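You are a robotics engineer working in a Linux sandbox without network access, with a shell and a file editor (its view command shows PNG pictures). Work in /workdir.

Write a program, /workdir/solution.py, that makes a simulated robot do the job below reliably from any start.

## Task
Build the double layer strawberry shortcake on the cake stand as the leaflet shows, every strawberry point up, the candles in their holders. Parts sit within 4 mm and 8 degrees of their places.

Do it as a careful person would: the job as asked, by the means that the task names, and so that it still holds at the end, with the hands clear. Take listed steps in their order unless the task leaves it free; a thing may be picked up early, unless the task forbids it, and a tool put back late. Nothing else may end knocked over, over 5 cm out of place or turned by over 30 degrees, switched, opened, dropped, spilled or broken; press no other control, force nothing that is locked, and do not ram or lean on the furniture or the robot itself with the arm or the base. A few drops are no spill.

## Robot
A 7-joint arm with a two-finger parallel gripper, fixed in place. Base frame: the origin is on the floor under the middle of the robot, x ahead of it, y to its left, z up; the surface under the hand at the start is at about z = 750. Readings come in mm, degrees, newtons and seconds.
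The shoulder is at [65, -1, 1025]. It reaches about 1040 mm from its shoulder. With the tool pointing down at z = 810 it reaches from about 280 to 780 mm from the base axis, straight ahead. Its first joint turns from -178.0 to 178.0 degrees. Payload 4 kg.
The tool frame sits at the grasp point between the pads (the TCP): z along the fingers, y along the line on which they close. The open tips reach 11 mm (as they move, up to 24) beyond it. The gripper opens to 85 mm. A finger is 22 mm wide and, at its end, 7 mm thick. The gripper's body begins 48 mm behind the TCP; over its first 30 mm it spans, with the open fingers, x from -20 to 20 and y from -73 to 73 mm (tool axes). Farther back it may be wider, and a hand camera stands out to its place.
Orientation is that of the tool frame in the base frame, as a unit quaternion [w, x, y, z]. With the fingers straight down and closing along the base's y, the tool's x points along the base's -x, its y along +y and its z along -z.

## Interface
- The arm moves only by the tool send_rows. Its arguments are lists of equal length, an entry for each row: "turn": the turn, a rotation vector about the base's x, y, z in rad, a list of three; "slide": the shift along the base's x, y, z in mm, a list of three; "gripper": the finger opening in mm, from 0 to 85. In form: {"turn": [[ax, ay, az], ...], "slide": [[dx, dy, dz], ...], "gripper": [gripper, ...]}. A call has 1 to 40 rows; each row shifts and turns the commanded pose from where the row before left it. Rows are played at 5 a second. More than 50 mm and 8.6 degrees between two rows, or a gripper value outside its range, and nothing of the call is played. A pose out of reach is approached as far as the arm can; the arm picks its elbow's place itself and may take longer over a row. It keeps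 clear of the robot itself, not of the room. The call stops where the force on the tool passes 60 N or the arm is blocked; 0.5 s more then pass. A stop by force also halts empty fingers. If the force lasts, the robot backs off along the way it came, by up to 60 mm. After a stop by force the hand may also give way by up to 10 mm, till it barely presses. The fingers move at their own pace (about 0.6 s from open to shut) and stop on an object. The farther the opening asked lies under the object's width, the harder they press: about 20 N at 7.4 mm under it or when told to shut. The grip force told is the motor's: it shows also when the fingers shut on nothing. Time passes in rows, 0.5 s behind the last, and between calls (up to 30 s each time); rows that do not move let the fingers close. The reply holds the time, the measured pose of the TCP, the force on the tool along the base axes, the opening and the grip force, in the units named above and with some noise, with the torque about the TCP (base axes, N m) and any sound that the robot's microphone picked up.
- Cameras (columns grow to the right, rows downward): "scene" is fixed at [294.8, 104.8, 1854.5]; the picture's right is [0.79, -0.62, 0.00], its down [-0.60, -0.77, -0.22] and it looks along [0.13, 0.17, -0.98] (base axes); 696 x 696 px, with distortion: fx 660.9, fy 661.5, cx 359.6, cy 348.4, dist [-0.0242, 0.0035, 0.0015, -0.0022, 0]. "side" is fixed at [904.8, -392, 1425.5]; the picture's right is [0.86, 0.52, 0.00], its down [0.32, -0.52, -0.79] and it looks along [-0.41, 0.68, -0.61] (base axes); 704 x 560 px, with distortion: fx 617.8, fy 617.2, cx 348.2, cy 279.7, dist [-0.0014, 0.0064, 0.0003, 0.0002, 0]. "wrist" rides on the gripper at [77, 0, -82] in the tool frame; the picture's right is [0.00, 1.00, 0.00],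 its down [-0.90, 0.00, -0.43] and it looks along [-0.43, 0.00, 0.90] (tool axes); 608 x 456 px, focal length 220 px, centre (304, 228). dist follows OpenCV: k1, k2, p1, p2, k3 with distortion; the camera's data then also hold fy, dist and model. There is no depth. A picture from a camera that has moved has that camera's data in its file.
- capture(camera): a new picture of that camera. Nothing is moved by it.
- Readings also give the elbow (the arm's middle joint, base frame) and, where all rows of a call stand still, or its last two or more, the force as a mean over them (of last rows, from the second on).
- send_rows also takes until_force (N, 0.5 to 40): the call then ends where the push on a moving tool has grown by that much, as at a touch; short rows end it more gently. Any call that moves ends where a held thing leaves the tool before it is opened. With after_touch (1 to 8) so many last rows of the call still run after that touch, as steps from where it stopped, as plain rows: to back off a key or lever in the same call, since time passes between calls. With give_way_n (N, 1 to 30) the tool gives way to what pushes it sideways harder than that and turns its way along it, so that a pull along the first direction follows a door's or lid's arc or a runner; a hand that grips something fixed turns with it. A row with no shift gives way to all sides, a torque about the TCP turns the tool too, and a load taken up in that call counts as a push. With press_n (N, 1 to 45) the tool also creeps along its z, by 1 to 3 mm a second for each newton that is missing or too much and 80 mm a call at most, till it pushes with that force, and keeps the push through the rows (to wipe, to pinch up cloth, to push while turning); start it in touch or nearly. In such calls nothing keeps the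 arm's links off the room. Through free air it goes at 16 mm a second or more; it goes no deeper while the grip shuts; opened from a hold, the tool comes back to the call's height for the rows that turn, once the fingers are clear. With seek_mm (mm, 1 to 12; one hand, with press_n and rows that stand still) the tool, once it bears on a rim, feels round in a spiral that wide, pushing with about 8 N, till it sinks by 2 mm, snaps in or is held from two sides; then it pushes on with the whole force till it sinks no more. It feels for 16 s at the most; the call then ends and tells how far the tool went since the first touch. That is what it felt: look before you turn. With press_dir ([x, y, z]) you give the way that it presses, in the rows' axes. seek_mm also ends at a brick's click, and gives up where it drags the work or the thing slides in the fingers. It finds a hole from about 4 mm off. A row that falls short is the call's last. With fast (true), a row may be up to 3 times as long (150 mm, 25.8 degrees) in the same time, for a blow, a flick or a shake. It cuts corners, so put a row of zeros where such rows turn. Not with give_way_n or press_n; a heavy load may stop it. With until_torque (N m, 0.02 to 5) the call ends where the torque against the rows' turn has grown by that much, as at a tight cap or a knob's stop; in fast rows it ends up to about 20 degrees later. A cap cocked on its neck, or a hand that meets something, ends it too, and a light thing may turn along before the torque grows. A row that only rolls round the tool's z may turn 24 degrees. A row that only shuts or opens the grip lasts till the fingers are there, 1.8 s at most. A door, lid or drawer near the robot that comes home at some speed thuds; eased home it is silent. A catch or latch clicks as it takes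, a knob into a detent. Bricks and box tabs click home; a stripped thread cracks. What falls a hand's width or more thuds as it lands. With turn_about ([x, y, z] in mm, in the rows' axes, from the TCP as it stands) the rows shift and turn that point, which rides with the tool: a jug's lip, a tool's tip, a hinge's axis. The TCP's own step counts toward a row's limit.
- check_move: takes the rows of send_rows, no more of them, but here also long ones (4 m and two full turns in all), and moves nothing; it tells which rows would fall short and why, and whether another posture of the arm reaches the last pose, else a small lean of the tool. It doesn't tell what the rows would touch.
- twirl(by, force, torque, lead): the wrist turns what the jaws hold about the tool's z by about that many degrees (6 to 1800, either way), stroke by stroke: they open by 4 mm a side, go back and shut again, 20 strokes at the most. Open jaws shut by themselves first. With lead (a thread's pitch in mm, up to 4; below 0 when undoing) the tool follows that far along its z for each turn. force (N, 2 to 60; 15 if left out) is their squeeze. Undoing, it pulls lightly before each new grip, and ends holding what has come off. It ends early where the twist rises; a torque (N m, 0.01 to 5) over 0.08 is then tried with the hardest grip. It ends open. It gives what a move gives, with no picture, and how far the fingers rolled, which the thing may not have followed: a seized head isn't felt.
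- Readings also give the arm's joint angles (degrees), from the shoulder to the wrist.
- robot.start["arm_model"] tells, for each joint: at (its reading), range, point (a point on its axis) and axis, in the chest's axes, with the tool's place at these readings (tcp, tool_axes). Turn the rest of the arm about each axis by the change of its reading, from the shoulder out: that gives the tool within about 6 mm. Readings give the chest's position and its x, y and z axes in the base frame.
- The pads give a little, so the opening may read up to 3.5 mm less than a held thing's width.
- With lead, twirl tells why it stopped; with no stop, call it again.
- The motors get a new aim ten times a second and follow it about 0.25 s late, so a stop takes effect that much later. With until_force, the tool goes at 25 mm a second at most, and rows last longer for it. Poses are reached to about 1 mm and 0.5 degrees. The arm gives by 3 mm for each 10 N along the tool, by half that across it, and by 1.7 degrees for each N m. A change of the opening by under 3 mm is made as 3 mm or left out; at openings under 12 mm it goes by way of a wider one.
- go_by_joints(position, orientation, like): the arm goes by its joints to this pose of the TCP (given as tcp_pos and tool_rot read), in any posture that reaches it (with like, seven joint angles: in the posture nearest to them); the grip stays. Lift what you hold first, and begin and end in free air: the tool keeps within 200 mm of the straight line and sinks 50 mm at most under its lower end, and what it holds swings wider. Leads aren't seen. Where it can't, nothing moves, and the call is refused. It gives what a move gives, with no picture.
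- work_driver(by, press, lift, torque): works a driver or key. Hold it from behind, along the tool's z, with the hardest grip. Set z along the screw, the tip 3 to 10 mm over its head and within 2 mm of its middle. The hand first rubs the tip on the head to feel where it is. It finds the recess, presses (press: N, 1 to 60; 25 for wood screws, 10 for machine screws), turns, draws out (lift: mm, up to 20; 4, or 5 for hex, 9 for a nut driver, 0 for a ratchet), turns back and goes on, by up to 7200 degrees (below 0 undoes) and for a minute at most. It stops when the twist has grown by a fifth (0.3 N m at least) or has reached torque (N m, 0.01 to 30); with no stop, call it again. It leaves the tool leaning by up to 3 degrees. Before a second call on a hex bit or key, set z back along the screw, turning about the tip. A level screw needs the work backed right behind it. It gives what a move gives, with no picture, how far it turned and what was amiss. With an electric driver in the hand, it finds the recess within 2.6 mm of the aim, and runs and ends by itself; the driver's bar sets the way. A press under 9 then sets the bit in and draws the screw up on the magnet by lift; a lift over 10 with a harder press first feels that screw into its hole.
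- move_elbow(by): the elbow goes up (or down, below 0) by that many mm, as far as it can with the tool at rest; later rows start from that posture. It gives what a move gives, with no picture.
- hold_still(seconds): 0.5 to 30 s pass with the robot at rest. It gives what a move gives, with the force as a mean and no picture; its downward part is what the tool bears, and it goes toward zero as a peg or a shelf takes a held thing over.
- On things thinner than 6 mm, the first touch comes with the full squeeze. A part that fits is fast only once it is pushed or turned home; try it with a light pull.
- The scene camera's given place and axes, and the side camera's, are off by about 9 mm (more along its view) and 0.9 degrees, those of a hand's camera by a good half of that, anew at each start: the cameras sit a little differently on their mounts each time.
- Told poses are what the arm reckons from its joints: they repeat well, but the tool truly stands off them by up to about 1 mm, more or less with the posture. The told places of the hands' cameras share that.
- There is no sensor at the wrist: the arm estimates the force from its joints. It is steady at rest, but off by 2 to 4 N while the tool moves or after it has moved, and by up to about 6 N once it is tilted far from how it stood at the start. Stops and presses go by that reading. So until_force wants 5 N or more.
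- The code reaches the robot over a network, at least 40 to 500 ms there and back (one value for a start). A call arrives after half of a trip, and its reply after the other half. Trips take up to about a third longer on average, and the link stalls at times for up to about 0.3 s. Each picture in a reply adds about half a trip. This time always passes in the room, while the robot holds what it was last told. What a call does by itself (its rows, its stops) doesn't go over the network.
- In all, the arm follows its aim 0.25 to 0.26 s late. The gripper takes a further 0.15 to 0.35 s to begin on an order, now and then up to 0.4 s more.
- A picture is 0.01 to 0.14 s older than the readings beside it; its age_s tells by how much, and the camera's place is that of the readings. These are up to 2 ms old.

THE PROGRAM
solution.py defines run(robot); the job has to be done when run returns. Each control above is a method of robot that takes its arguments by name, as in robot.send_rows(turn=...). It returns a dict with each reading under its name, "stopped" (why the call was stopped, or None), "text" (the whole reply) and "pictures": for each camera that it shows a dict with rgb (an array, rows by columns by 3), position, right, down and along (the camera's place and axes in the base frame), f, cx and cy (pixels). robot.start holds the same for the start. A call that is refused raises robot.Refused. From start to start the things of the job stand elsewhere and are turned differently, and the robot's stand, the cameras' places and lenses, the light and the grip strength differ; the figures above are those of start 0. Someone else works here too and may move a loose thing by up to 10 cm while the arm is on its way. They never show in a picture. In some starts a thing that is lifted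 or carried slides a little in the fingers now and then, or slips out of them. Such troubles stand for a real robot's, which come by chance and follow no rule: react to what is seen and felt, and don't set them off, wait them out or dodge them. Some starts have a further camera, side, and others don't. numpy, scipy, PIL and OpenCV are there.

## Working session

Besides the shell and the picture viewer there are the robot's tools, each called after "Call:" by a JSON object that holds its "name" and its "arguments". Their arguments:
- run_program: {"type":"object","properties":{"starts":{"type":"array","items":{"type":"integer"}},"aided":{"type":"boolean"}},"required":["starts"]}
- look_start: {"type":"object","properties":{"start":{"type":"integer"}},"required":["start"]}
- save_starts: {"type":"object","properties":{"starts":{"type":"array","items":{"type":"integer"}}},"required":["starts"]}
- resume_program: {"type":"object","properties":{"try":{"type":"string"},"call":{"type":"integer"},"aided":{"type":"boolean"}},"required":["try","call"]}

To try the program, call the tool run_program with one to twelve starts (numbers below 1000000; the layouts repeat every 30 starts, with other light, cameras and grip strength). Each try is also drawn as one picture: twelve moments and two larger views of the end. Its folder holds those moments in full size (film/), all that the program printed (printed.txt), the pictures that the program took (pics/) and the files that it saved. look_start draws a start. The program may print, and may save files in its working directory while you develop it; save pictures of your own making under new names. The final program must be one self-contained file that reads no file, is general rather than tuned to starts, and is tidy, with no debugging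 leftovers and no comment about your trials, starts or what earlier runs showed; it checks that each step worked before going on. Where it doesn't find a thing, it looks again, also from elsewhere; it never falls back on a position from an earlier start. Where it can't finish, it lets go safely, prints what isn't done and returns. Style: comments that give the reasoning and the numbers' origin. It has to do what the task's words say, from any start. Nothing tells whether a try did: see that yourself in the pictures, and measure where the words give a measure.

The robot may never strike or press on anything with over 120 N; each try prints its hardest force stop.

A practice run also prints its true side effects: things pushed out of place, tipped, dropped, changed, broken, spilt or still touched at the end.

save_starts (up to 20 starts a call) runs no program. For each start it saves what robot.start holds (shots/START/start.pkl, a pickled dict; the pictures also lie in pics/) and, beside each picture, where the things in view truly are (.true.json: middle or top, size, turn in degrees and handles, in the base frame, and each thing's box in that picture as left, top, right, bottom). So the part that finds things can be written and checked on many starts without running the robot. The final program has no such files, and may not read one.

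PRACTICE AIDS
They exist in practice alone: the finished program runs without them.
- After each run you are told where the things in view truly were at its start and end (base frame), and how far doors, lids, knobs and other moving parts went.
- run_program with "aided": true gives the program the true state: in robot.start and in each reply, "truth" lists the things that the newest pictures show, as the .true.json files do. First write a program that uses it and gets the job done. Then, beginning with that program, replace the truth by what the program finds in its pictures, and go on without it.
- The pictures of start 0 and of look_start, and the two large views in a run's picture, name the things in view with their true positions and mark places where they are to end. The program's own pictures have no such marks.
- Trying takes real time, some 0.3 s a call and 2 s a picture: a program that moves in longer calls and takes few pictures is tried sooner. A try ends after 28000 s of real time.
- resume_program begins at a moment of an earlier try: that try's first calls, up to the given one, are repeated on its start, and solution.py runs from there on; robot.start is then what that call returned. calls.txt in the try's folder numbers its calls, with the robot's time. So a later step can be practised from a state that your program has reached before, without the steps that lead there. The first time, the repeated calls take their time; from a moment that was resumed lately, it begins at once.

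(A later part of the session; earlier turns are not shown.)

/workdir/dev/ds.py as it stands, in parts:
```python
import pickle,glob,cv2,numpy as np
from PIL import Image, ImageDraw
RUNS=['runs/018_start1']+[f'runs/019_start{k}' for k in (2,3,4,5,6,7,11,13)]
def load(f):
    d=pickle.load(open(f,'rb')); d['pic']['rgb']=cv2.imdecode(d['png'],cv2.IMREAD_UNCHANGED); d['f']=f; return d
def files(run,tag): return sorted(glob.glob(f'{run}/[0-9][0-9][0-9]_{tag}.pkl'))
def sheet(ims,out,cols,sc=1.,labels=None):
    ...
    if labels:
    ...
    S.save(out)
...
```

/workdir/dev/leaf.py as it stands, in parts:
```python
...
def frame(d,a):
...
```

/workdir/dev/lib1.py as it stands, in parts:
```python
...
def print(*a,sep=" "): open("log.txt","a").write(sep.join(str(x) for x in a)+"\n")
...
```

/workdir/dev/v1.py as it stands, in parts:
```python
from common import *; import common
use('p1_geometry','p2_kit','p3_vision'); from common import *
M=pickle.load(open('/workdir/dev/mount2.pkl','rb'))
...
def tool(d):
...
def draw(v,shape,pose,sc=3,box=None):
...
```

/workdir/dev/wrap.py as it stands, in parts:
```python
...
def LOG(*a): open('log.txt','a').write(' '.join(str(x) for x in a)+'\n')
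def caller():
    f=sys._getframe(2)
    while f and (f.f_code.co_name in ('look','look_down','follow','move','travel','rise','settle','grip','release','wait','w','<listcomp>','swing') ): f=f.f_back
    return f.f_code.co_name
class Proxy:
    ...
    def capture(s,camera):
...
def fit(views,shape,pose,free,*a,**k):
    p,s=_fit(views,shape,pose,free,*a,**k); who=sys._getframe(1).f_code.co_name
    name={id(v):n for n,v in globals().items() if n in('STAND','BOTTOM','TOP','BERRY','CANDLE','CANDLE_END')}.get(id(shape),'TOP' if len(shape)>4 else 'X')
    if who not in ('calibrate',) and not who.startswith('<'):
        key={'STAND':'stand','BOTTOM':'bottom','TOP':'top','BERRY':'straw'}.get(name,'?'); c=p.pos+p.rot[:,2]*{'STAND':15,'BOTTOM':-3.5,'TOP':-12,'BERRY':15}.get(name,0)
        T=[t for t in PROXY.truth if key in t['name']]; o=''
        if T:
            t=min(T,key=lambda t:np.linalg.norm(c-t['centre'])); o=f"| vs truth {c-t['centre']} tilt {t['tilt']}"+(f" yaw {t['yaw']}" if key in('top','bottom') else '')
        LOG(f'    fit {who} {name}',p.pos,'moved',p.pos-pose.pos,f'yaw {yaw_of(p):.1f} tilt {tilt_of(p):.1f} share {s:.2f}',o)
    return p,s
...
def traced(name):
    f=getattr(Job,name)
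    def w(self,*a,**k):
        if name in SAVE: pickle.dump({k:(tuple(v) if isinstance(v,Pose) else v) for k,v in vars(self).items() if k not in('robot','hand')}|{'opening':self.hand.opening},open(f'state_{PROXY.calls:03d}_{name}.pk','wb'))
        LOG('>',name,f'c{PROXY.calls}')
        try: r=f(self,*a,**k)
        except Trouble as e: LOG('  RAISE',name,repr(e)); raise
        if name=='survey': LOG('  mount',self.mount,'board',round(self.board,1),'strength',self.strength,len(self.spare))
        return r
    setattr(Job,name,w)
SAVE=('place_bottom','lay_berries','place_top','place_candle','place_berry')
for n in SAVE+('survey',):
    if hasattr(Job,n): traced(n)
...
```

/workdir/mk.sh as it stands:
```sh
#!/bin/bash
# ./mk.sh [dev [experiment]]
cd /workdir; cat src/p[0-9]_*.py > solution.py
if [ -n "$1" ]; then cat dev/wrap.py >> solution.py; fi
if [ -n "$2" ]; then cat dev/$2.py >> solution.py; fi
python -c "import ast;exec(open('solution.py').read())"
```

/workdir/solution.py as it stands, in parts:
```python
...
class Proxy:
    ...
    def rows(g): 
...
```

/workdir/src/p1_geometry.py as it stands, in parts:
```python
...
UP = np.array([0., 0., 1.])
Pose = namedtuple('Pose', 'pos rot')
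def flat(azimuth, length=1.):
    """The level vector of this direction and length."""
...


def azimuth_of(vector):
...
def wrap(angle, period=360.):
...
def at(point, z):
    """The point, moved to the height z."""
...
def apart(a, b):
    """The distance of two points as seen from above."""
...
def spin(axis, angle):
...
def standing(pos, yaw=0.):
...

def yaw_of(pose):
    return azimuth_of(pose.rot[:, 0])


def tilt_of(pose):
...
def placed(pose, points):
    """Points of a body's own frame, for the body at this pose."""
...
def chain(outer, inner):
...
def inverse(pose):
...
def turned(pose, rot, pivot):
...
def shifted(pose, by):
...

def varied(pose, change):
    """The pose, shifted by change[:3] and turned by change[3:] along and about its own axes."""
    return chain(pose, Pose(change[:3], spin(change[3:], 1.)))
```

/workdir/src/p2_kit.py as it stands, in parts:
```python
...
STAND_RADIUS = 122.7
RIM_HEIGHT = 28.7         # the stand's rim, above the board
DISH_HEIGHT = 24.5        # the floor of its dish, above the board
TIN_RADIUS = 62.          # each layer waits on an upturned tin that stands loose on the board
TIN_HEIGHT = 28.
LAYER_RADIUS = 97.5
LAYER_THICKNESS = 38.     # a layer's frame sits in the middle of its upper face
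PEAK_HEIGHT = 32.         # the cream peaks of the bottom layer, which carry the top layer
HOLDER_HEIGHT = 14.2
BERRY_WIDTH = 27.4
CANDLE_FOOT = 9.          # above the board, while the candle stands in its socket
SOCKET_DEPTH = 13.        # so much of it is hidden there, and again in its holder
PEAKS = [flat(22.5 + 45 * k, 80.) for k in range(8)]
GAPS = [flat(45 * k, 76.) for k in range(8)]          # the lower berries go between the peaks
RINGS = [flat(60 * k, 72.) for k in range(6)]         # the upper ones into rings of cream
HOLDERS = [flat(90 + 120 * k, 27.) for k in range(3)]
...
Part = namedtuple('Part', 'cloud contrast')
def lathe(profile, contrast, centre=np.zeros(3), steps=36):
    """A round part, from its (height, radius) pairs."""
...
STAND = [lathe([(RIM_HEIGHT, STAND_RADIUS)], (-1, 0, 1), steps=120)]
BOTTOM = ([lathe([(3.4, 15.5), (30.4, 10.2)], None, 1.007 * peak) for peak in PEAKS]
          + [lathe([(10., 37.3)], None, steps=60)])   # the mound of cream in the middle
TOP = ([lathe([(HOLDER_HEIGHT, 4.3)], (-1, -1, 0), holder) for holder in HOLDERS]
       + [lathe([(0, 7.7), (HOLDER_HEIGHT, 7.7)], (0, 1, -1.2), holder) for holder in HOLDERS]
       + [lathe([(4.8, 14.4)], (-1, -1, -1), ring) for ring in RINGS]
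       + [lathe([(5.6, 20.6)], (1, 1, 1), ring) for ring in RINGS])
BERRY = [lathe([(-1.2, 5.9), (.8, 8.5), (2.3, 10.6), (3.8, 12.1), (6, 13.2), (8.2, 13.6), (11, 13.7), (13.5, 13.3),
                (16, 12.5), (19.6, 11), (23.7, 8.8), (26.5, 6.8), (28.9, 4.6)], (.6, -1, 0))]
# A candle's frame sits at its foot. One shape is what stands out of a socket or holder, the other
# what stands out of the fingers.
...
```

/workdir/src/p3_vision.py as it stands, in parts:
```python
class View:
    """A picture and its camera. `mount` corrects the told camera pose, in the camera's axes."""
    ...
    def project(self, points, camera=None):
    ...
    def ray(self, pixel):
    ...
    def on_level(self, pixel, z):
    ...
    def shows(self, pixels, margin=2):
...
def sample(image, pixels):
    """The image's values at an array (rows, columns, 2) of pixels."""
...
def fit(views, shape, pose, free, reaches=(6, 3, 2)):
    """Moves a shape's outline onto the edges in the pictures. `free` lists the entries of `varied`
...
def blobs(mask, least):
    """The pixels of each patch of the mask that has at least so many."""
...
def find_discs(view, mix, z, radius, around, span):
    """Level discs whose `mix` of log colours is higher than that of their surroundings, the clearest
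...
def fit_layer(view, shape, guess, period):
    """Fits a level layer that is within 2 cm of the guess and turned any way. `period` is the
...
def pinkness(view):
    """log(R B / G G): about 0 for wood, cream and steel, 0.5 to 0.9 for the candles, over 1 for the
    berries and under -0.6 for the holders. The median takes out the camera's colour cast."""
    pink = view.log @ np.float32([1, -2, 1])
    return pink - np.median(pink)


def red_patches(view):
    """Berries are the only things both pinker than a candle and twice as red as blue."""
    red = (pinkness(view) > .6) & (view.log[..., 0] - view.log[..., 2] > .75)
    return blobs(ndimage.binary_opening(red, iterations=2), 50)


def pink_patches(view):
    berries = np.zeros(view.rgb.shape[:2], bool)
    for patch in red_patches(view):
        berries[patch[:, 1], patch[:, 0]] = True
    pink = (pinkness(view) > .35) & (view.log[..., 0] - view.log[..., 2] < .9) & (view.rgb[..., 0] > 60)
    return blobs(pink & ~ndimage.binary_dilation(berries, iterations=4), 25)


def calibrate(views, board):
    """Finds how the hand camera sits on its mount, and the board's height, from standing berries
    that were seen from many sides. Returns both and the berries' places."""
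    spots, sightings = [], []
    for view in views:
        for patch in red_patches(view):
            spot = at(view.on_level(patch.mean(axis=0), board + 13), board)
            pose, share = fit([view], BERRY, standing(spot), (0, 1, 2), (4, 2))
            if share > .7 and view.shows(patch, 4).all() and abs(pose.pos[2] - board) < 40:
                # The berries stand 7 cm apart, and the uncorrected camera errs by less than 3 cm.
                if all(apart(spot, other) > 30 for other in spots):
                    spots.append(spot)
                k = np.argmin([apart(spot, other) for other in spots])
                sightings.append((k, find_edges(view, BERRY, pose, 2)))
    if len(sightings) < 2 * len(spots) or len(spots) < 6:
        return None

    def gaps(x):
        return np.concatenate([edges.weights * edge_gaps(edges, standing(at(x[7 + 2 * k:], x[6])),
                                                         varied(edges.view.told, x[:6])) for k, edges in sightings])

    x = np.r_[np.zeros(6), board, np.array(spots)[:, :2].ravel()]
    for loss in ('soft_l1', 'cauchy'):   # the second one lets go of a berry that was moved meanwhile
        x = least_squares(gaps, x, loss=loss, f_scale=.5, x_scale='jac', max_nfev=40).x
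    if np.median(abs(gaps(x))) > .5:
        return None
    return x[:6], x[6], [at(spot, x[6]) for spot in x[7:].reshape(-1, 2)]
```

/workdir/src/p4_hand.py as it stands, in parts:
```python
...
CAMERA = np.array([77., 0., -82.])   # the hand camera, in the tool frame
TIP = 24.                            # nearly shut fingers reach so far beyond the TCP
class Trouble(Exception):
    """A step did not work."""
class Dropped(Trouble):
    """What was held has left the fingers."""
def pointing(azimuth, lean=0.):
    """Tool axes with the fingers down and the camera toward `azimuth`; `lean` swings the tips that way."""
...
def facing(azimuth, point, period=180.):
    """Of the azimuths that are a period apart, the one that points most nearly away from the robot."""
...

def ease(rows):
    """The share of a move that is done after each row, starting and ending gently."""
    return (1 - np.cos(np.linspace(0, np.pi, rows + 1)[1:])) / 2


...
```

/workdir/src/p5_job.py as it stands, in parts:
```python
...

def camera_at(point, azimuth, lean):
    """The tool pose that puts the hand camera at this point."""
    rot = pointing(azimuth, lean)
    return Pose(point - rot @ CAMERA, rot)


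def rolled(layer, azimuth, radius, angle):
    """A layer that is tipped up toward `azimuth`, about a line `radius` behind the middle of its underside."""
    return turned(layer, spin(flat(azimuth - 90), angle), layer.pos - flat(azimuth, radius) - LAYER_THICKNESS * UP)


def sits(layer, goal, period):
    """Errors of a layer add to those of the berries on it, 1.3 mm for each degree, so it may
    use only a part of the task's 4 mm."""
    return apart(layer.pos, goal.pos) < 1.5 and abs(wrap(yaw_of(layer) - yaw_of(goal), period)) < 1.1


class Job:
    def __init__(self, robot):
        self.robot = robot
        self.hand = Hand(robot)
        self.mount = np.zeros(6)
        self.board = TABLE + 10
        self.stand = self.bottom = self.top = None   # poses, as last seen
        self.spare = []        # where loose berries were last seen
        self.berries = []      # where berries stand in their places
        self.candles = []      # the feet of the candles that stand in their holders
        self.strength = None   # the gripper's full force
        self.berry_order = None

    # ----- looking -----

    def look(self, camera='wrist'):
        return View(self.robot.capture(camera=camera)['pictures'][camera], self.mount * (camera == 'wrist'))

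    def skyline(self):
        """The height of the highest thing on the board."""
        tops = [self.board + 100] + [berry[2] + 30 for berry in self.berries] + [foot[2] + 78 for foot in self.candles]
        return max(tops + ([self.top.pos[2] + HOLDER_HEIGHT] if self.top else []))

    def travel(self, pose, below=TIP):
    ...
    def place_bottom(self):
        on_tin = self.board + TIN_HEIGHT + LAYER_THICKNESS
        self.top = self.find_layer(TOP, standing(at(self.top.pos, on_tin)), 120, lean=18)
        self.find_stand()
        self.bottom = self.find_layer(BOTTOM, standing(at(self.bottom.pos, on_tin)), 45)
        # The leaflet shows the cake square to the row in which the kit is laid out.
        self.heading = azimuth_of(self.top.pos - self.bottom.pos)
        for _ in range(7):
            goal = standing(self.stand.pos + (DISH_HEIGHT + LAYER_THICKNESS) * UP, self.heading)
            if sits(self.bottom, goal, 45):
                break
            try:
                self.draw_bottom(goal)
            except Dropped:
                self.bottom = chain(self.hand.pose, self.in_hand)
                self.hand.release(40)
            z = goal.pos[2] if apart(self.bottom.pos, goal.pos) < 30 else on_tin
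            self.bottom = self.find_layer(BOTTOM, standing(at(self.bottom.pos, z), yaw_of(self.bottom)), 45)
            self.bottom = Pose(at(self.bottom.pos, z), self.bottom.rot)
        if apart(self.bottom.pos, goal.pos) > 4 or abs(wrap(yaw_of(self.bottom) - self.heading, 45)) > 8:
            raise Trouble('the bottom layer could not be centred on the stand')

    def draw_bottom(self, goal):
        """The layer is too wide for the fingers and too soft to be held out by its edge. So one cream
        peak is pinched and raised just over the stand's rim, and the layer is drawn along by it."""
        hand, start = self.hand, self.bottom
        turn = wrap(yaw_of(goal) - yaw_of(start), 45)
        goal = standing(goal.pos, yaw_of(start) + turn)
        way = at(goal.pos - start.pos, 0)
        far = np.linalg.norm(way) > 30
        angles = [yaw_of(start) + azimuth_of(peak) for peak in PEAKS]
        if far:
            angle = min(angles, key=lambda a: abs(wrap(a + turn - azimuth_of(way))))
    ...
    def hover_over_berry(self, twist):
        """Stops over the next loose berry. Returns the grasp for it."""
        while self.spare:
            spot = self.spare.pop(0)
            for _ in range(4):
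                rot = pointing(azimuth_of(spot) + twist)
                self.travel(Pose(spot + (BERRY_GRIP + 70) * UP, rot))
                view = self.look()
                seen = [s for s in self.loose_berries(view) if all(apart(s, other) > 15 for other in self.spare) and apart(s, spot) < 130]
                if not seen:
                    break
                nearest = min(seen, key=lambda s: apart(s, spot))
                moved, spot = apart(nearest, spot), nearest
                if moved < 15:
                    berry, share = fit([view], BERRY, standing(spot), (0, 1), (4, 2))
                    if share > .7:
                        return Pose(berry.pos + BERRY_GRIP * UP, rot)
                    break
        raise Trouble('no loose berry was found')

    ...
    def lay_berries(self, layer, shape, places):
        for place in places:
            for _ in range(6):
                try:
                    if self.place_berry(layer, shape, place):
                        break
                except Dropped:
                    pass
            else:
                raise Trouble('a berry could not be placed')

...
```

```bash
cd /workdir && for r in 035_start2 036_start13 036_start2 036_start5 036_start6; do echo "== $r"; wc -l runs/$r/log.txt; cat runs/$r/log.txt | cut -c1-125 | sed -n 8,34p; done
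```

```text
== 035_start2
12 runs/035_start2/log.txt
([439.0, 490.0, 829.0], -39.0, 2) t36 [476.9, 419.6, 861.8] F [-0.7, 0.9, -2.0] g 19.0 w 20.3 gf 7.4
([451.0, 473.0, 827.0], -39.0, 4) t38 [488.7, 403.2, 863.4] F [0.2, 1.9, 1.3] g 19.0 w 20.3 gf 8.1
([465.0, 456.0, 828.0], -40.0, 2) t40 [501.9, 385.4, 861.2] F [-2.3, 1.9, -1.0] g 19.0 w 20.3 gf 7.6
([478.0, 443.0, 829.0], -41.0, 2) t42 [514.2, 371.2, 862.3] F [1.1, 0.0, -2.7] g 19.0 w 20.3 gf 7.4
([492.0, 426.0, 829.0], -42.0, 1) t44 [526.5, 354.2, 861.7] F [-0.7, 1.1, -1.3] g 19.0 w 20.3 gf 7.8
== 036_start13
1 runs/036_start13/log.txt
== 036_start2
1 runs/036_start2/log.txt
== 036_start5
1 runs/036_start5/log.txt
== 036_start6
1 runs/036_start6/log.txt
```

```bash
cd /workdir && cat dev/common.py; cat > dev/s1.py <<'E'
from v1 import *
ims=[]
for f in ('071_place_top','072_place_top','073_place_top','074_place_top'):
    d=load(f'/workdir/runs/037_start3/{f}.pkl'); ims.append(d['pic']['rgb'])
    print([(t['centre'],t['yaw'],t['tilt']) for t in d['truth'] if 'top' in t['name']])
im=np.vstack([np.hstack(ims[:2]),np.hstack(ims[2:])]); cv2.imwrite('/tmp/a.png',im[...,::-1])
E
cd dev && python s1.py
```

```text
import sys; sys.path.insert(0,'/workdir/dev')
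from ds import *
import json,time
def use(*names):
    for n in names: exec(open(f'/workdir/src/{n}.py').read(),globals())
def tr(d,n): return [t for t in d['truth'] if n in t['name']]
np.set_printoptions(precision=2,suppress=True,linewidth=170)
[([766.0, 181.0, 816.0], -35.0, 0)]
[([744.0, 149.0, 863.0], -35.0, 49)]
[([514.0, 333.0, 969.0], -45.0, 47)]
[([545.0, 364.0, 883.0], -46.0, 0)]
```

View /tmp/a.png

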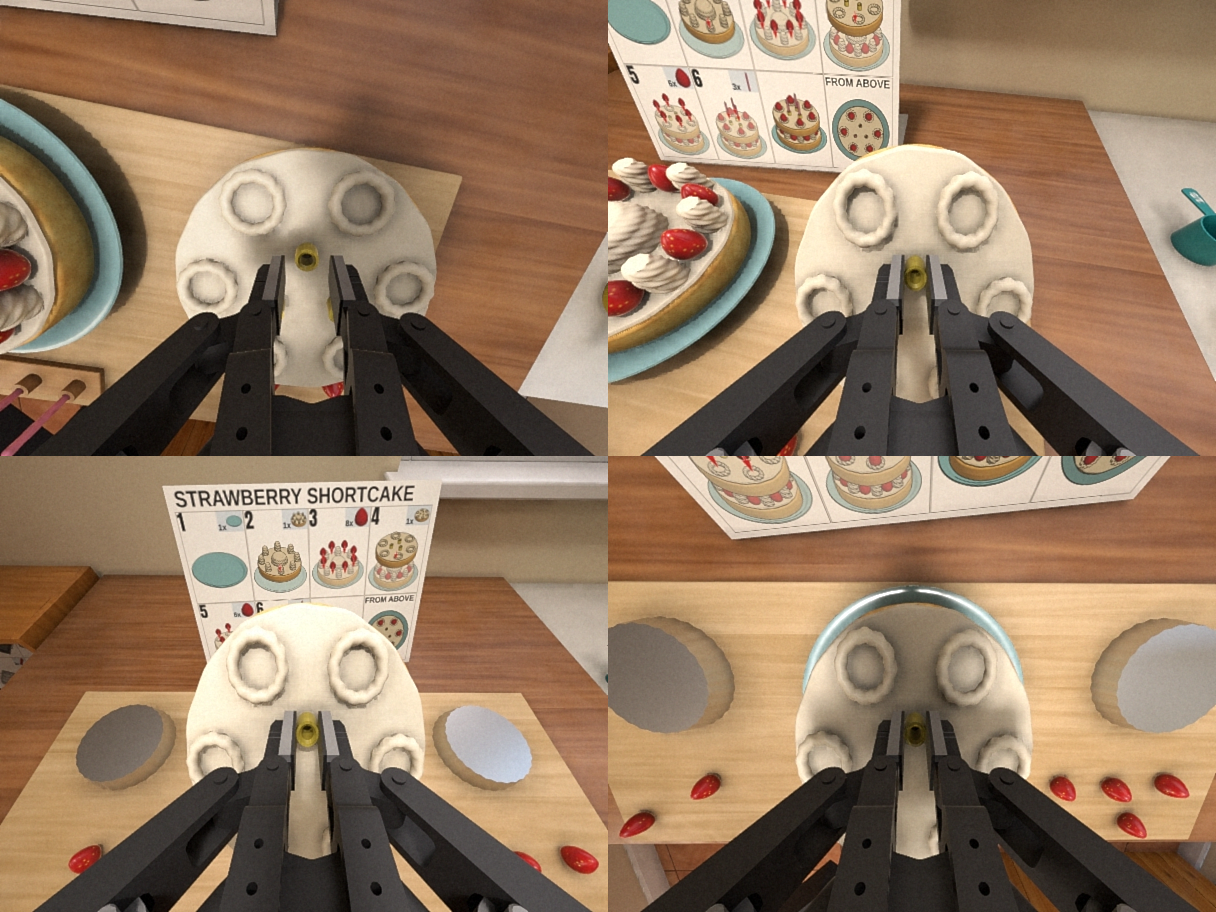

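```bash
cd /workdir && cat > dev/s2.py <<'E'
from v1 import *
def V(f):
    d=load(f'/workdir/runs/037_start3/{f}.pkl'); return View(d['pic'],d['mount']),d
start=standing([766.2,181.1,828.2],-34.9); angle=facing(-34.9+90,start.pos,120); rot=pointing(angle,11)
grasp=Pose(start.pos + flat(angle, 28.5) + (2 + 11 * np.sin(np.radians(11))) * UP - 24 * rot[:, 2], rot)
inh=chain(inverse(grasp),start); own=angle+34.9; n=flat(own+90)
def shape(s,k=4):
    P=[p for p in TOP[6:] if p.cloud.mean(0)@flat(own)>(-10 if k==4 else 30)]
    return [Part(p.cloud-(1-s)*np.outer(p.cloud@n,n),p.contrast) for p in P]
ims=[]
for f in ('072_place_top','073_place_top','074_place_top'):
    v,d=V(f); g=chain(tool(d),inh); print(f,d['state']['width'],[(t['centre'],t['yaw'],t['tilt']) for t in d['truth'] if 'top' in t['name']])
    for k in (2,4):
      for s in (.78,.8,.82,.84,.86):
        for free in ((0,1,2,3,4,5),(0,1,5)):
            p,sh=fit([v],shape(s,k),g,free,(8,4,2)); rel=chain(inverse(g),p); R=spin(UP,-own)
            print(k,s,len(free),f'{sh:.2f}','shift',R@rel.pos,'turn',R@Rotation.from_matrix(rel.rot).as_rotvec(degrees=True),'centre',placed(p,[0,0,-12]),f'tilt {tilt_of(p):.1f} yaw {yaw_of(p):.1f}') if (s==.82 or k==4 and len(free)==6) else 0
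    p,sh=fit([v],shape(.82),g,range(6),(8,4,2)); ims.append(draw(v,shape(.82),p,2,(170,130,440,350)))
cv2.imwrite('/tmp/a.png',np.hstack(ims)[...,::-1])
E
cd dev && python s2.py
```

```text
Traceback (most recent call last):
  File "/workdir/dev/s2.py", line 4, in <module>
    start=standing([766.2,181.1,828.2],-34.9); angle=facing(-34.9+90,start.pos,120); rot=pointing(angle,11)
                                                     ^^^^^^
NameError: name 'facing' is not defined
```

View /tmp/a.png

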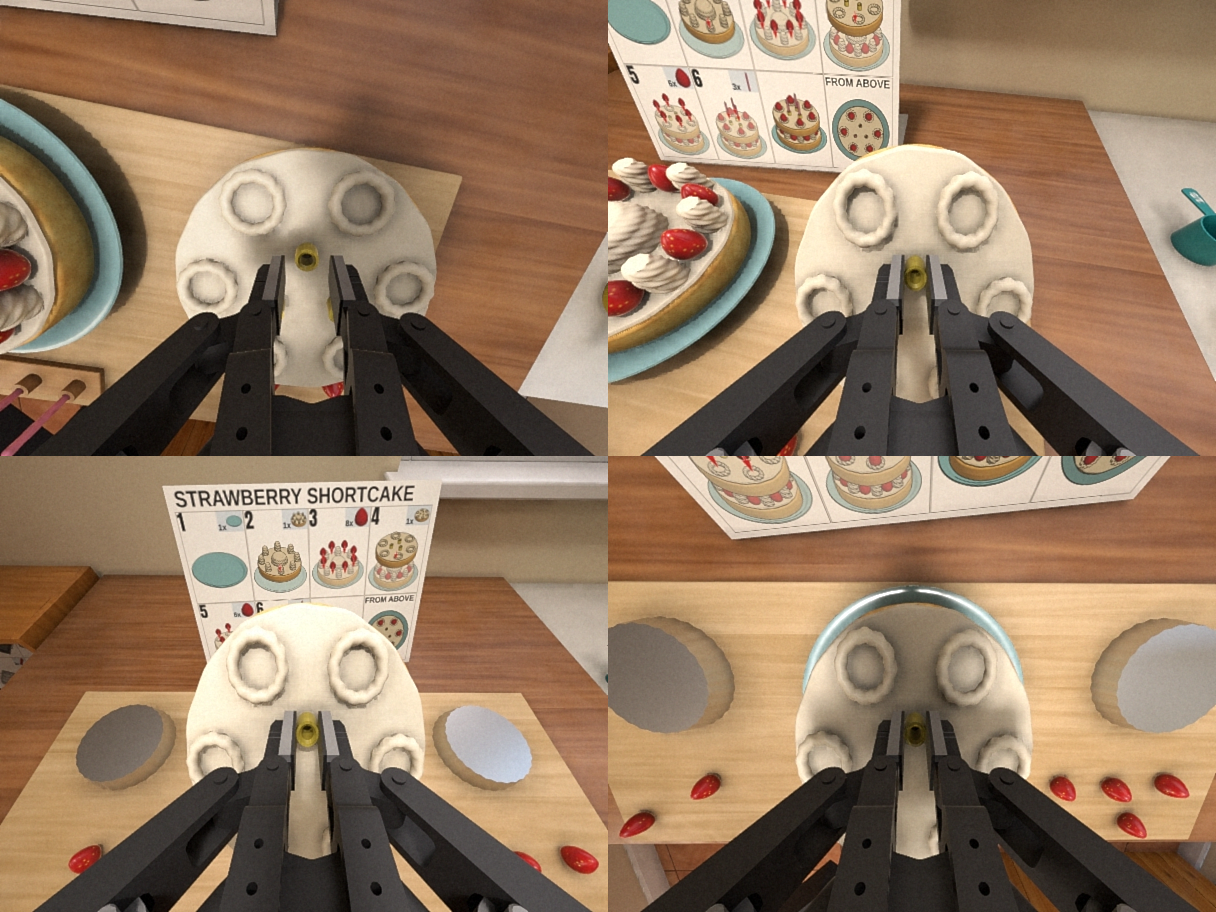

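```bash
cd /workdir/dev && sed -i "s/use('p1_geometry','p2_kit','p3_vision')/use('p1_geometry','p2_kit','p3_vision','p4_hand')/" v1.py && python s2.py
```

```text
072_place_top 12.4 [([744.0, 149.0, 863.0], -35.0, 49)]
2 0.82 6 0.61 shift [ 0.01  1.15 -0.06] turn [ 0.26  3.45 -0.96] centre [742.4  148.48 863.84] tilt 44.6 yaw -35.2
2 0.82 3 0.49 shift [ 0.44  1.03 -0.  ] turn [-0.   -0.   -0.46] centre [742.97 148.98 864.72] tilt 48.0 yaw -35.0
4 0.78 6 0.55 shift [1.15 1.06 0.66] turn [-0.16 -0.55 -0.81] centre [743.   149.03 865.78] tilt 48.6 yaw -35.4
4 0.8 6 0.53 shift [ 0.5   0.83 -2.  ] turn [-0.15 -0.58 -0.6 ] centre [744.08 150.18 863.52] tilt 48.6 yaw -35.3
4 0.82 6 0.50 shift [-0.19  0.71 -4.98] turn [-0.33 -0.87 -0.5 ] centre [745.23 151.56 861.06] tilt 48.9 yaw -35.3
4 0.82 3 0.36 shift [ 0.65 -0.05 -0.  ] turn [ 0.   -0.    0.16] centre [743.94 148.49 864.88] tilt 48.0 yaw -34.6
4 0.84 6 0.46 shift [-1.24  0.48 -7.51] turn [-0.33 -0.05 -0.43] centre [746.03 152.3  858.46] tilt 48.1 yaw -35.3
4 0.86 6 0.43 shift [-2.21  0.27 -9.68] turn [-0.43  0.87 -0.34] centre [746.7  152.85 856.15] tilt 47.2 yaw -35.3
073_place_top 12.4 [([514.0, 333.0, 969.0], -45.0, 47)]
2 0.82 6 0.64 shift [-0.82  0.87 -0.04] turn [ 0.42  5.58 -0.69] centre [512.69 331.96 968.76] tilt 42.6 yaw -45.1
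2 0.82 3 0.31 shift [0.47 0.87 0.  ] turn [-0.    0.   -0.48] centre [513.92 333.06 970.58] tilt 48.2 yaw -45.3
4 0.78 6 0.56 shift [0.4  1.01 0.82] turn [ 0.08  1.15 -0.75] centre [513.23 332.59 970.9 ] tilt 47.0 yaw -45.4
4 0.8 6 0.59 shift [-0.39  0.83 -1.47] turn [ 0.34  1.72 -0.61] centre [514.1  333.28 968.7 ] tilt 46.5 yaw -45.1
4 0.82 6 0.53 shift [-1.17  0.54 -4.13] turn [ 0.56  2.06 -0.44] centre [515.27 334.1  966.28] tilt 46.1 yaw -44.8
4 0.82 3 0.30 shift [ 0.77 -0.76  0.  ] turn [-0.    0.    0.14] centre [515.22 332.05 970.81] tilt 48.2 yaw -44.9
4 0.84 6 0.45 shift [-2.15  0.3  -6.6 ] turn [ 0.49  2.67 -0.27] centre [516.22 334.7  963.82] tilt 45.5 yaw -44.8
4 0.86 6 0.42 shift [-3.26  0.12 -9.04] turn [ 0.49  3.39 -0.18] centre [517.04 335.26 961.26] tilt 44.8 yaw -44.7
074_place_top 12.4 [([545.0, 364.0, 883.0], -46.0, 0)]
2 0.82 6 0.63 shift [-1.86  0.49  2.8 ] turn [ 3.22  8.29 -1.37] centre [542.98 363.32 888.84] tilt 9.0 yaw -46.7
2 0.82 3 0.41 shift [-0.57  0.51  0.  ] turn [ 0.    0.   -0.81] centre [545.59 364.95 885.9 ] tilt 0.2 yaw -45.9
4 0.78 6 0.52 shift [-0.94  0.76 -0.51] turn [-0.36  0.25 -0.87] centre [545.16 364.78 885.39] tilt 0.6 yaw -46.0
4 0.8 6 0.52 shift [-2.05  0.64 -2.99] turn [-0.1   0.72 -0.77] centre [544.35 363.87 882.91] tilt 0.9 yaw -45.9
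4 0.82 6 0.48 shift [-2.51 -0.09 -5.22] turn [ 0.25  1.11 -0.28] centre [544.44 363.01 880.69] tilt 1.2 yaw -45.4
4 0.82 3 0.33 shift [-0.53 -0.36  0.  ] turn [-0.    0.   -0.21] centre [546.23 364.36 885.9 ] tilt 0.2 yaw -45.3
4 0.84 6 0.45 shift [-3.09 -0.55 -7.66] turn [0.61 1.58 0.  ] centre [544.23 362.25 878.25] tilt 1.8 yaw -45.1
4 0.86 6 0.41 shift [-3.66 -1.26 -7.62] turn [-1.18  4.    0.75] centre [544.23 360.72 878.32] tilt 4.3 yaw -44.3
```

```bash
cd /workdir && ls runs/019_start3 | head -50 | tr '\n' ' '; cat dev/ds.py | head -30; python -c "
import numpy as np; print(np.load('dev/leafplane.npy'))"
```

```text
001_survey.pkl 002_cal.pkl 003_cal.pkl 004_cal.pkl 005_cal.pkl 006_cal.pkl 007_cal.pkl 008_stand.pkl 009_bottom.pkl 010_peak.pkl 011_nose.pkl 012_dragged.pkl 013_bottom_on.pkl 014_peak.pkl 015_bottom_on.pkl 016_berry.pkl 017_held.pkl 018_low_pre.pkl 019_low_post.pkl 020_berry.pkl 021_held.pkl 022_low_pre.pkl 023_low_post.pkl 024_berry.pkl 025_held.pkl 026_low_pre.pkl 027_low_post.pkl 028_berry.pkl 029_held.pkl 030_low_pre.pkl 031_low_post.pkl 032_berry.pkl 033_held.pkl 034_low_pre.pkl 035_low_post.pkl 036_berry.pkl 037_berry.pkl 038_berry.pkl 039_held.pkl 040_low_pre.pkl 041_low_post.pkl 042_berry.pkl 043_held.pkl 044_low_pre.pkl 045_low_post.pkl 046_berry.pkl 047_held.pkl 048_low_pre.pkl 049_low_post.pkl 050_top.pkl import pickle,glob,cv2,numpy as np
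from PIL import Image, ImageDraw
RUNS=['runs/018_start1']+[f'runs/019_start{k}' for k in (2,3,4,5,6,7,11,13)]
def load(f):
    d=pickle.load(open(f,'rb')); d['pic']['rgb']=cv2.imdecode(d['png'],cv2.IMREAD_UNCHANGED); d['f']=f; return d
def files(run,tag): return sorted(glob.glob(f'{run}/[0-9][0-9][0-9]_{tag}.pkl'))
def sheet(ims,out,cols,sc=1.,labels=None):
    ims=[Image.fromarray(np.ascontiguousarray(i)).convert('RGB') for i in ims]
    ims=[i.resize((int(i.width*sc),int(i.height*sc)),Image.LANCZOS) for i in ims]
    if labels:
        for i,l in zip(ims,labels): ImageDraw.Draw(i).text((3,3),l,fill=(255,255,0))
    w=max(i.width for i in ims);h=max(i.height for i in ims)
    S=Image.new('RGB',(w*cols,h*((len(ims)+cols-1)//cols)))
    for k,i in enumerate(ims): S.paste(i,((k%cols)*w,(k//cols)*h))
    S.save(out)
if __name__=='__main__':
    import sys
    out,cols,sc,crop=sys.argv[1:5]; fs=sys.argv[5:]
    ims=[load(f)['pic']['rgb'] for f in fs]
    if crop!='-':
        x0,y0,x1,y1=map(int,crop.split(',')); ims=[i[y0:y1,x0:x1] for i in ims]
    sheet(ims,out,int(cols),float(sc),[f[5:-4] for f in fs])
[6.50242481e+02 5.02242481e+02 7.52000000e+02 3.51800006e-01
 3.51800006e-01 8.67449575e-01]
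```

```bash
cd /workdir && ls runs/019_start3 | grep pkl | tail -22 | tr '\n' ' '; python dev/ds.py /tmp/a.png 3 1.5 180,130,430,400 $(ls runs/019_start3/*cand*.pkl | head -3) $(ls runs/019_start7/*cand*.pkl | head -3)
```

```text
081_held.pkl 082_high_pre.pkl 083_high_post.pkl 084_candle.pkl 085_candle_pinched.pkl 086_candle_held.pkl 087_candle_over.pkl 088_candle_in.pkl 089_candle_left.pkl 090_candle.pkl 091_candle_pinched.pkl 092_candle_held.pkl 093_candle_over.pkl 094_candle_in.pkl 095_candle_left.pkl 096_candle.pkl 097_candle_pinched.pkl 098_candle_held.pkl 099_candle_over.pkl 100_candle_in.pkl 101_candle_left.pkl 102_end.pkl 
```

View /tmp/a.png

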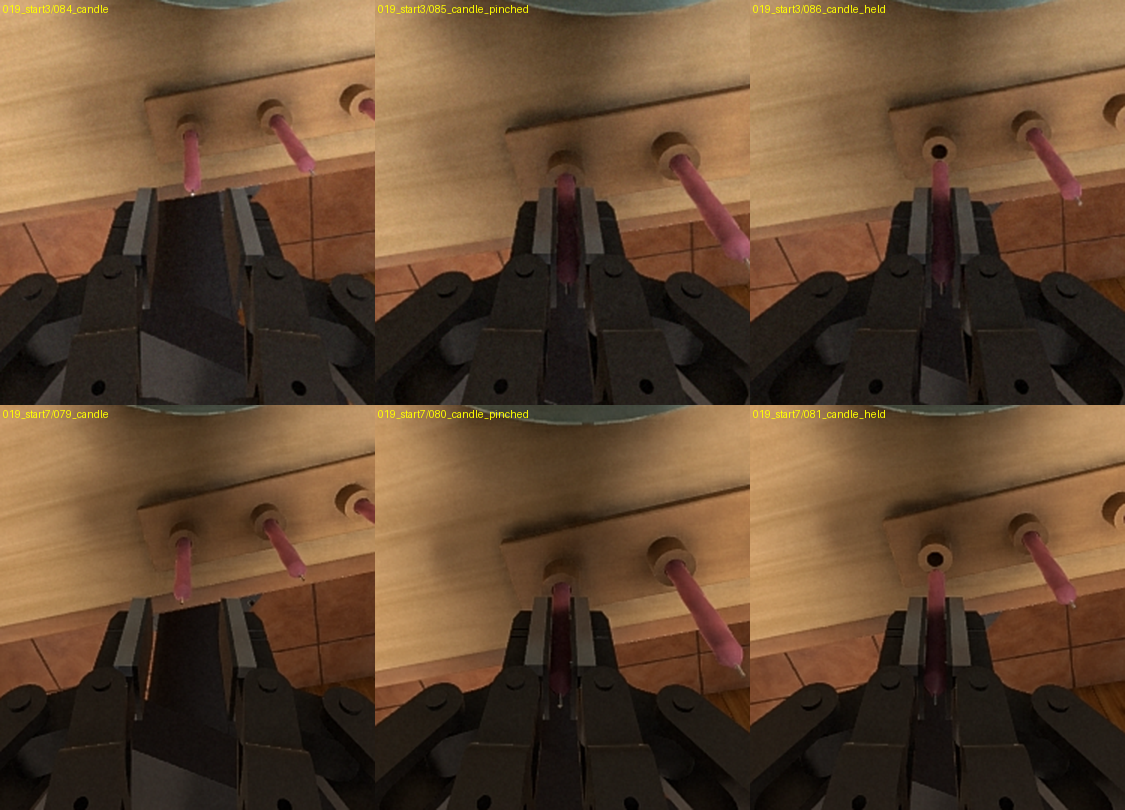

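```bash
cd /workdir && mkdir -p old && cp -r src old/src_037 && python - <<'E'
import re
p=open('src/p1_geometry.py').read()
p=p.replace('''def yaw_of(pose):''','''def pointed(pos, axis):
    """A pose of a round thing whose own z lies along `axis`."""
    return Pose(pos, spin(flat(azimuth_of(axis) + 90), np.degrees(np.arctan2(np.hypot(*axis[:2]), axis[2]))))


def yaw_of(pose):''')
p=p.replace('''def varied(pose, change):''','''def between(start, end, share):
    turn = Rotation.from_matrix(end.rot @ start.rot.T).as_rotvec(degrees=True)
    return Pose(start.pos + (end.pos - start.pos) * share, spin(turn, share) @ start.rot)


def varied(pose, change):''')
open('src/p1_geometry.py','w').write(p)

p=open('src/p2_kit.py').read()
p=p.replace('''BERRY_WIDTH = 27.4
''','''BERRY_WIDTH = 27.4
''')
p=p[:p.index("# A candle's frame")]+'''# A candle's frame sits at its foot. Besides the whole of it, there is what stands out of a socket
# or holder, and what stands out of the fingers.
CANDLE = [lathe([(0, 2.), (3, 3.8), (65.5, 3.8), (68.5, 2.)], (1, -2, 1), steps=24)]
CANDLE_TOP = [lathe([(SOCKET_DEPTH, 3.85), (65.5, 3.8), (68.5, 2.)], (1, -2, 1), steps=24)]
CANDLE_END = [lathe([(0, 2.), (3, 3.8), (28, 3.8)], (1, -2, 1), steps=24)]


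def squashed(shape, azimuth, ratio):
    """A sponge layer narrows as a whole, in the direction in which any part of it is pinched."""
    across = flat(azimuth)
    return [Part(cloud - (1 - ratio) * np.outer(cloud @ across, across), contrast) for cloud, contrast in shape]


'''
open('src/p2_kit.py','w').write(p)

p=open('src/p3_vision.py').read()
a=p.index('def red_patches(view):'); b=p.index('def calibrate(')
p=p[:a]+'''def red_mask(view):
    """Berries are the only things both pinker than a candle and twice as red as blue."""
    red = (pinkness(view) > .6) & (view.log[..., 0] - view.log[..., 2] > .75)
    return ndimage.binary_opening(ndimage.binary_fill_holes(red), iterations=2)


def pink_mask(view):
    pink = (pinkness(view) > .35) & (view.log[..., 0] - view.log[..., 2] < .9) & (view.rgb[..., 0] > 60)
    return pink & ~ndimage.binary_dilation(red_mask(view), iterations=4)


def covered(view, shape, spots):
    """The pixels of things that stand at these spots, with a margin of three."""
    mask = np.zeros(view.rgb.shape[:2], np.uint8)
    for spot in spots:
        pixels = view.project(spot + shape[0].cloud)
        if view.shows(pixels).any():
            cv2.fillConvexPoly(mask, cv2.convexHull(np.clip(pixels, -2000, 2000).round().astype(np.int32)), 1)
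    return ndimage.binary_dilation(mask, iterations=3)


def crossing(views, patches):
    """The point that is nearest to the rays through the middles of the patches."""
    rays = [view.ray(patch.mean(axis=0)) for view, patch in zip(views, patches)]
    across = [np.eye(3) - np.outer(ray, ray) / (ray @ ray) for ray in rays]
    return np.linalg.solve(sum(across), sum(a @ view.camera.pos for a, view in zip(across, views)))


def fit_stray_berry(views, patches):
    """Tries the berry standing, lying in eight directions and upside down, and keeps the best fit."""
    middle = crossing(views, patches)
    axes = [UP, -UP] + [flat(azimuth) for azimuth in range(0, 360, 45)]
    return max((fit(views, BERRY, pointed(middle - 13 * axis, axis), range(5), (5, 3, 2, 2)) for axis in axes),
               key=lambda fitted: fitted[1])


def fit_stray_candle(views, patches):
    """The candle lies in the plane through each camera and the long axis of its patch. Its ends are
    shaped alike, so the wick has to tell which is the top."""
    planes = []
    for view, patch in zip(views, patches):
        middle = patch.mean(axis=0)
        _, spread, axes = np.linalg.svd(patch - middle, full_matrices=False)
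        planes.append(np.cross(view.ray(middle), view.ray(middle + axes[0] * (spread[0] - spread[1]))))
    axis = np.linalg.svd(planes)[2][-1]
    middle = crossing(views, patches)
    # Where an end is hidden, the middle of the patch is not that of the candle.
    pose, share = max((fit(views, CANDLE, pointed(middle - half * axis, axis), range(5)) for half in (34, 24, 44)),
                      key=lambda fitted: fitted[1])

    def wick(candle):   # how much the line 2 to 6 mm beyond the top differs from both its sides
        total = 0.
        for view in views:
            pixels = view.project(placed(candle, np.outer(np.linspace(70.5, 74.5, 9), UP)))
            along = pixels[-1] - pixels[0]
            across = 2.5 * along[::-1] * [1, -1] / (np.linalg.norm(along) + 1e-9)
            left, line, right = sample(view.log, np.array([pixels - across, pixels, pixels + across])).mean(axis=2)
            total += np.sqrt(np.maximum((line - left) * (line - right), 0)).mean()
        return total

    return max(pose, pointed(placed(pose, 68.5 * UP), -pose.rot[:, 2]), key=wick), share


# `area` is the least that counts as such a thing in a picture, in square mm: a third of a berry,
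# and a fifth of a candle. `radius` is the height of its middle when it lies.
Kind = namedtuple('Kind', 'name shape mask area radius fit')
BERRIES = Kind('berry', BERRY, red_mask, 210., 13., fit_stray_berry)
CANDLES = Kind('candle', CANDLE, pink_mask, 100., 4., fit_stray_candle)


'''+p[b:]
p=p.replace('for patch in red_patches(view):','for patch in blobs(red_mask(view), 50):')
open('src/p3_vision.py','w').write(p)

p=open('src/p4_hand.py').read()
p=p[:p.index('def ease(')]+'''def camera_at(point, azimuth, lean):
    """The tool pose that puts the hand camera at this point."""
    rot = pointing(azimuth, lean)
    return Pose(point - rot @ CAMERA, rot)


def backed(pose, by):
    """The tool pose, drawn back along its fingers."""
    return shifted(pose, -by * pose.rot[:, 2])


def twist_of(pose):
    """How far the last joint is turned from facing outward. It ends at half a turn."""
    return wrap(azimuth_of(pose.rot[:, 1]) + 90 - azimuth_of(pose.pos))


def hand_points(opening):
    """Points on the outside of the hand, in the tool frame: the pads, the knuckles, the body with
    the wrist behind it, and the camera. The task gives the first three; the rest is generous."""
    half = opening / 2
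    pads = [(x, side * y, z) for x in (-11, -4, 4, 11) for y in (half, half + 7) for z in (TIP, 12, 0, -12) for side in (1, -1)]
    knuckles = [(x, side * (half + y), z) for x in (-18, -6, 6, 18) for y, z in ((18, -16), (31, -30), (31, -48), (15, -48), (0, -48))
                for side in (1, -1)]
    body = [flat(a, 46) - depth * UP for a in range(0, 360, 20) for depth in range(78, 260, 20)]
    camera = [CAMERA + (x, y, z) for x in (-20, 0, 20) for y in (-30, -15, 0, 15, 30) for z in (-25, 10)]
    return np.vstack([pads, knuckles, body, camera])


def ease(rows):
    """The share of a move that is done after each row, starting and ending gently."""
    return (1 - np.cos(np.linspace(0, np.pi, rows + 1)[1:])) / 2


def line(start, end, speed=170.):
    """A pose for each row of a straight move; at most 34 mm and 7.6 degrees a row, under the robot's limits."""
    turn = np.degrees(Rotation.from_matrix(end.rot @ start.rot.T).magnitude())
    seconds = max(np.linalg.norm(end.pos - start.pos) / speed, turn / 38) * np.pi / 2
    return [between(start, end, share) for share in ease(int(5 * seconds) + 1)]


class Hand:
    def __init__(self, robot):
        self.robot = robot
        self.readings = robot.start
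        self.opening = 85.       # the order that goes with every row
        self.confirm = None      # while a thing is held: a function that tells whether it still is

    @property
    def pose(self):
        w, x, y, z = self.readings['tool_rot']
        return Pose(np.array(self.readings['tcp_pos'], float), Rotation.from_quat([x, y, z, w]).as_matrix())

    @property
    def width(self):
        return self.readings['width']

    @property
    def squeeze(self):
        return self.readings['grip_force']

    def holds(self):
        """Empty fingers read up to 0.2 N, or the motor's full force once they are shut."""
        return self.squeeze > .25 and self.width > 3

    def wait(self, seconds):
        self.readings = self.robot.hold_still(seconds=seconds)

    def grip(self, opening, rows=2):
        self.opening = float(opening)
        still = [[0., 0., 0.]] * rows
        self.readings = self.robot.send_rows(turn=still, slide=still, gripper=[self.opening] * rows)

    def release(self, opening):
        self.confirm = None
        self.grip(opening, 3)

    def follow(self, poses, **options):
        """Plays the poses as rows. Returns False where a touch that was asked for ended them."""
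        poses = list(poses) + [poses[-1]] * 2   # the arm follows a quarter of a second late
        end = poses[-1]
        while poses:
            steps = list(zip([self.pose] + poses, poses[:40]))
            self.readings = self.robot.send_rows(
                turn=[Rotation.from_matrix(b.rot @ a.rot.T).as_rotvec().tolist() for a, b in steps],
                slide=[(b.pos - a.pos).tolist() for a, b in steps], gripper=[self.opening] * len(steps), **options)
            done, stopped = len(steps), self.readings['stopped']
            if stopped and 'left the tool' in stopped:
                # A soft thing that settles in the grip sets this stop off too: then go on from the nearest row.
                self.wait(.5)
                done = 1 + np.argmin([np.linalg.norm(b.pos - self.pose.pos) + 100 * np.linalg.norm(b.rot - self.pose.rot)
                                      for _, b in steps])
            elif stopped and options:
                return False
            elif stopped:
                raise Trouble(f'the arm was stopped ({stopped})')
            if self.confirm and (stopped or not self.holds()) and not self.confirm():
                self.confirm = None
                raise Dropped('what was held slipped out of the fingers')
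            poses = poses[done:]
            if poses:   # where the arm is not at the last row that was played, it catches up first
                poses = line(self.pose, poses[0])[:-1] * (np.linalg.norm(poses[0].pos - self.pose.pos) > 48) + poses
        if np.linalg.norm(self.pose.pos - end.pos) > 10:
            raise Trouble('a place is out of reach')
        return True

    def move(self, pose, speed=170., **options):
        return self.follow(line(self.pose, pose, speed), **options)

    def rise(self, by, speed=100.):
        self.move(shifted(self.pose, by * UP), speed)

    def settle(self, pose):
        """A move ends up to 1 mm off, but the reading is good to 0.1 mm, so the rest can be made up."""
        for _ in range(3):
            if np.linalg.norm(self.pose.pos - pose.pos) < .3:
                break
            self.move(pose, 30.)

    def way_to(self, pose):
        """The rows of a straight move. A long turn goes by way of facing outward, as the last joint must."""
        start = self.pose
        if abs(twist_of(pose) - twist_of(start)) < 140:
            return line(start, pose)
        middle = (start.pos + pose.pos) / 2
        middle = Pose(middle, pointing(azimuth_of(middle) + (twist_of(start) + twist_of(pose)) / 2))
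        return line(start, middle) + line(middle, pose)

    def swing(self, pose):
        """Goes by the joints, into the elbow-up posture from which the whole board is in reach."""
        x, y, z, w = Rotation.from_matrix(pose.rot).as_quat()
        self.readings = self.robot.go_by_joints(position=pose.pos.tolist(), orientation=[w, x, y, z],
                                                like=[float(azimuth_of(pose.pos)), 20, 0, 90, 0, 70, 0])


'''
open('src/p4_hand.py','w').write(p)
E
git -C /workdir status >/dev/null 2>&1; rm src/p5_job.py
cat > src/p5_bench.py <<'E'
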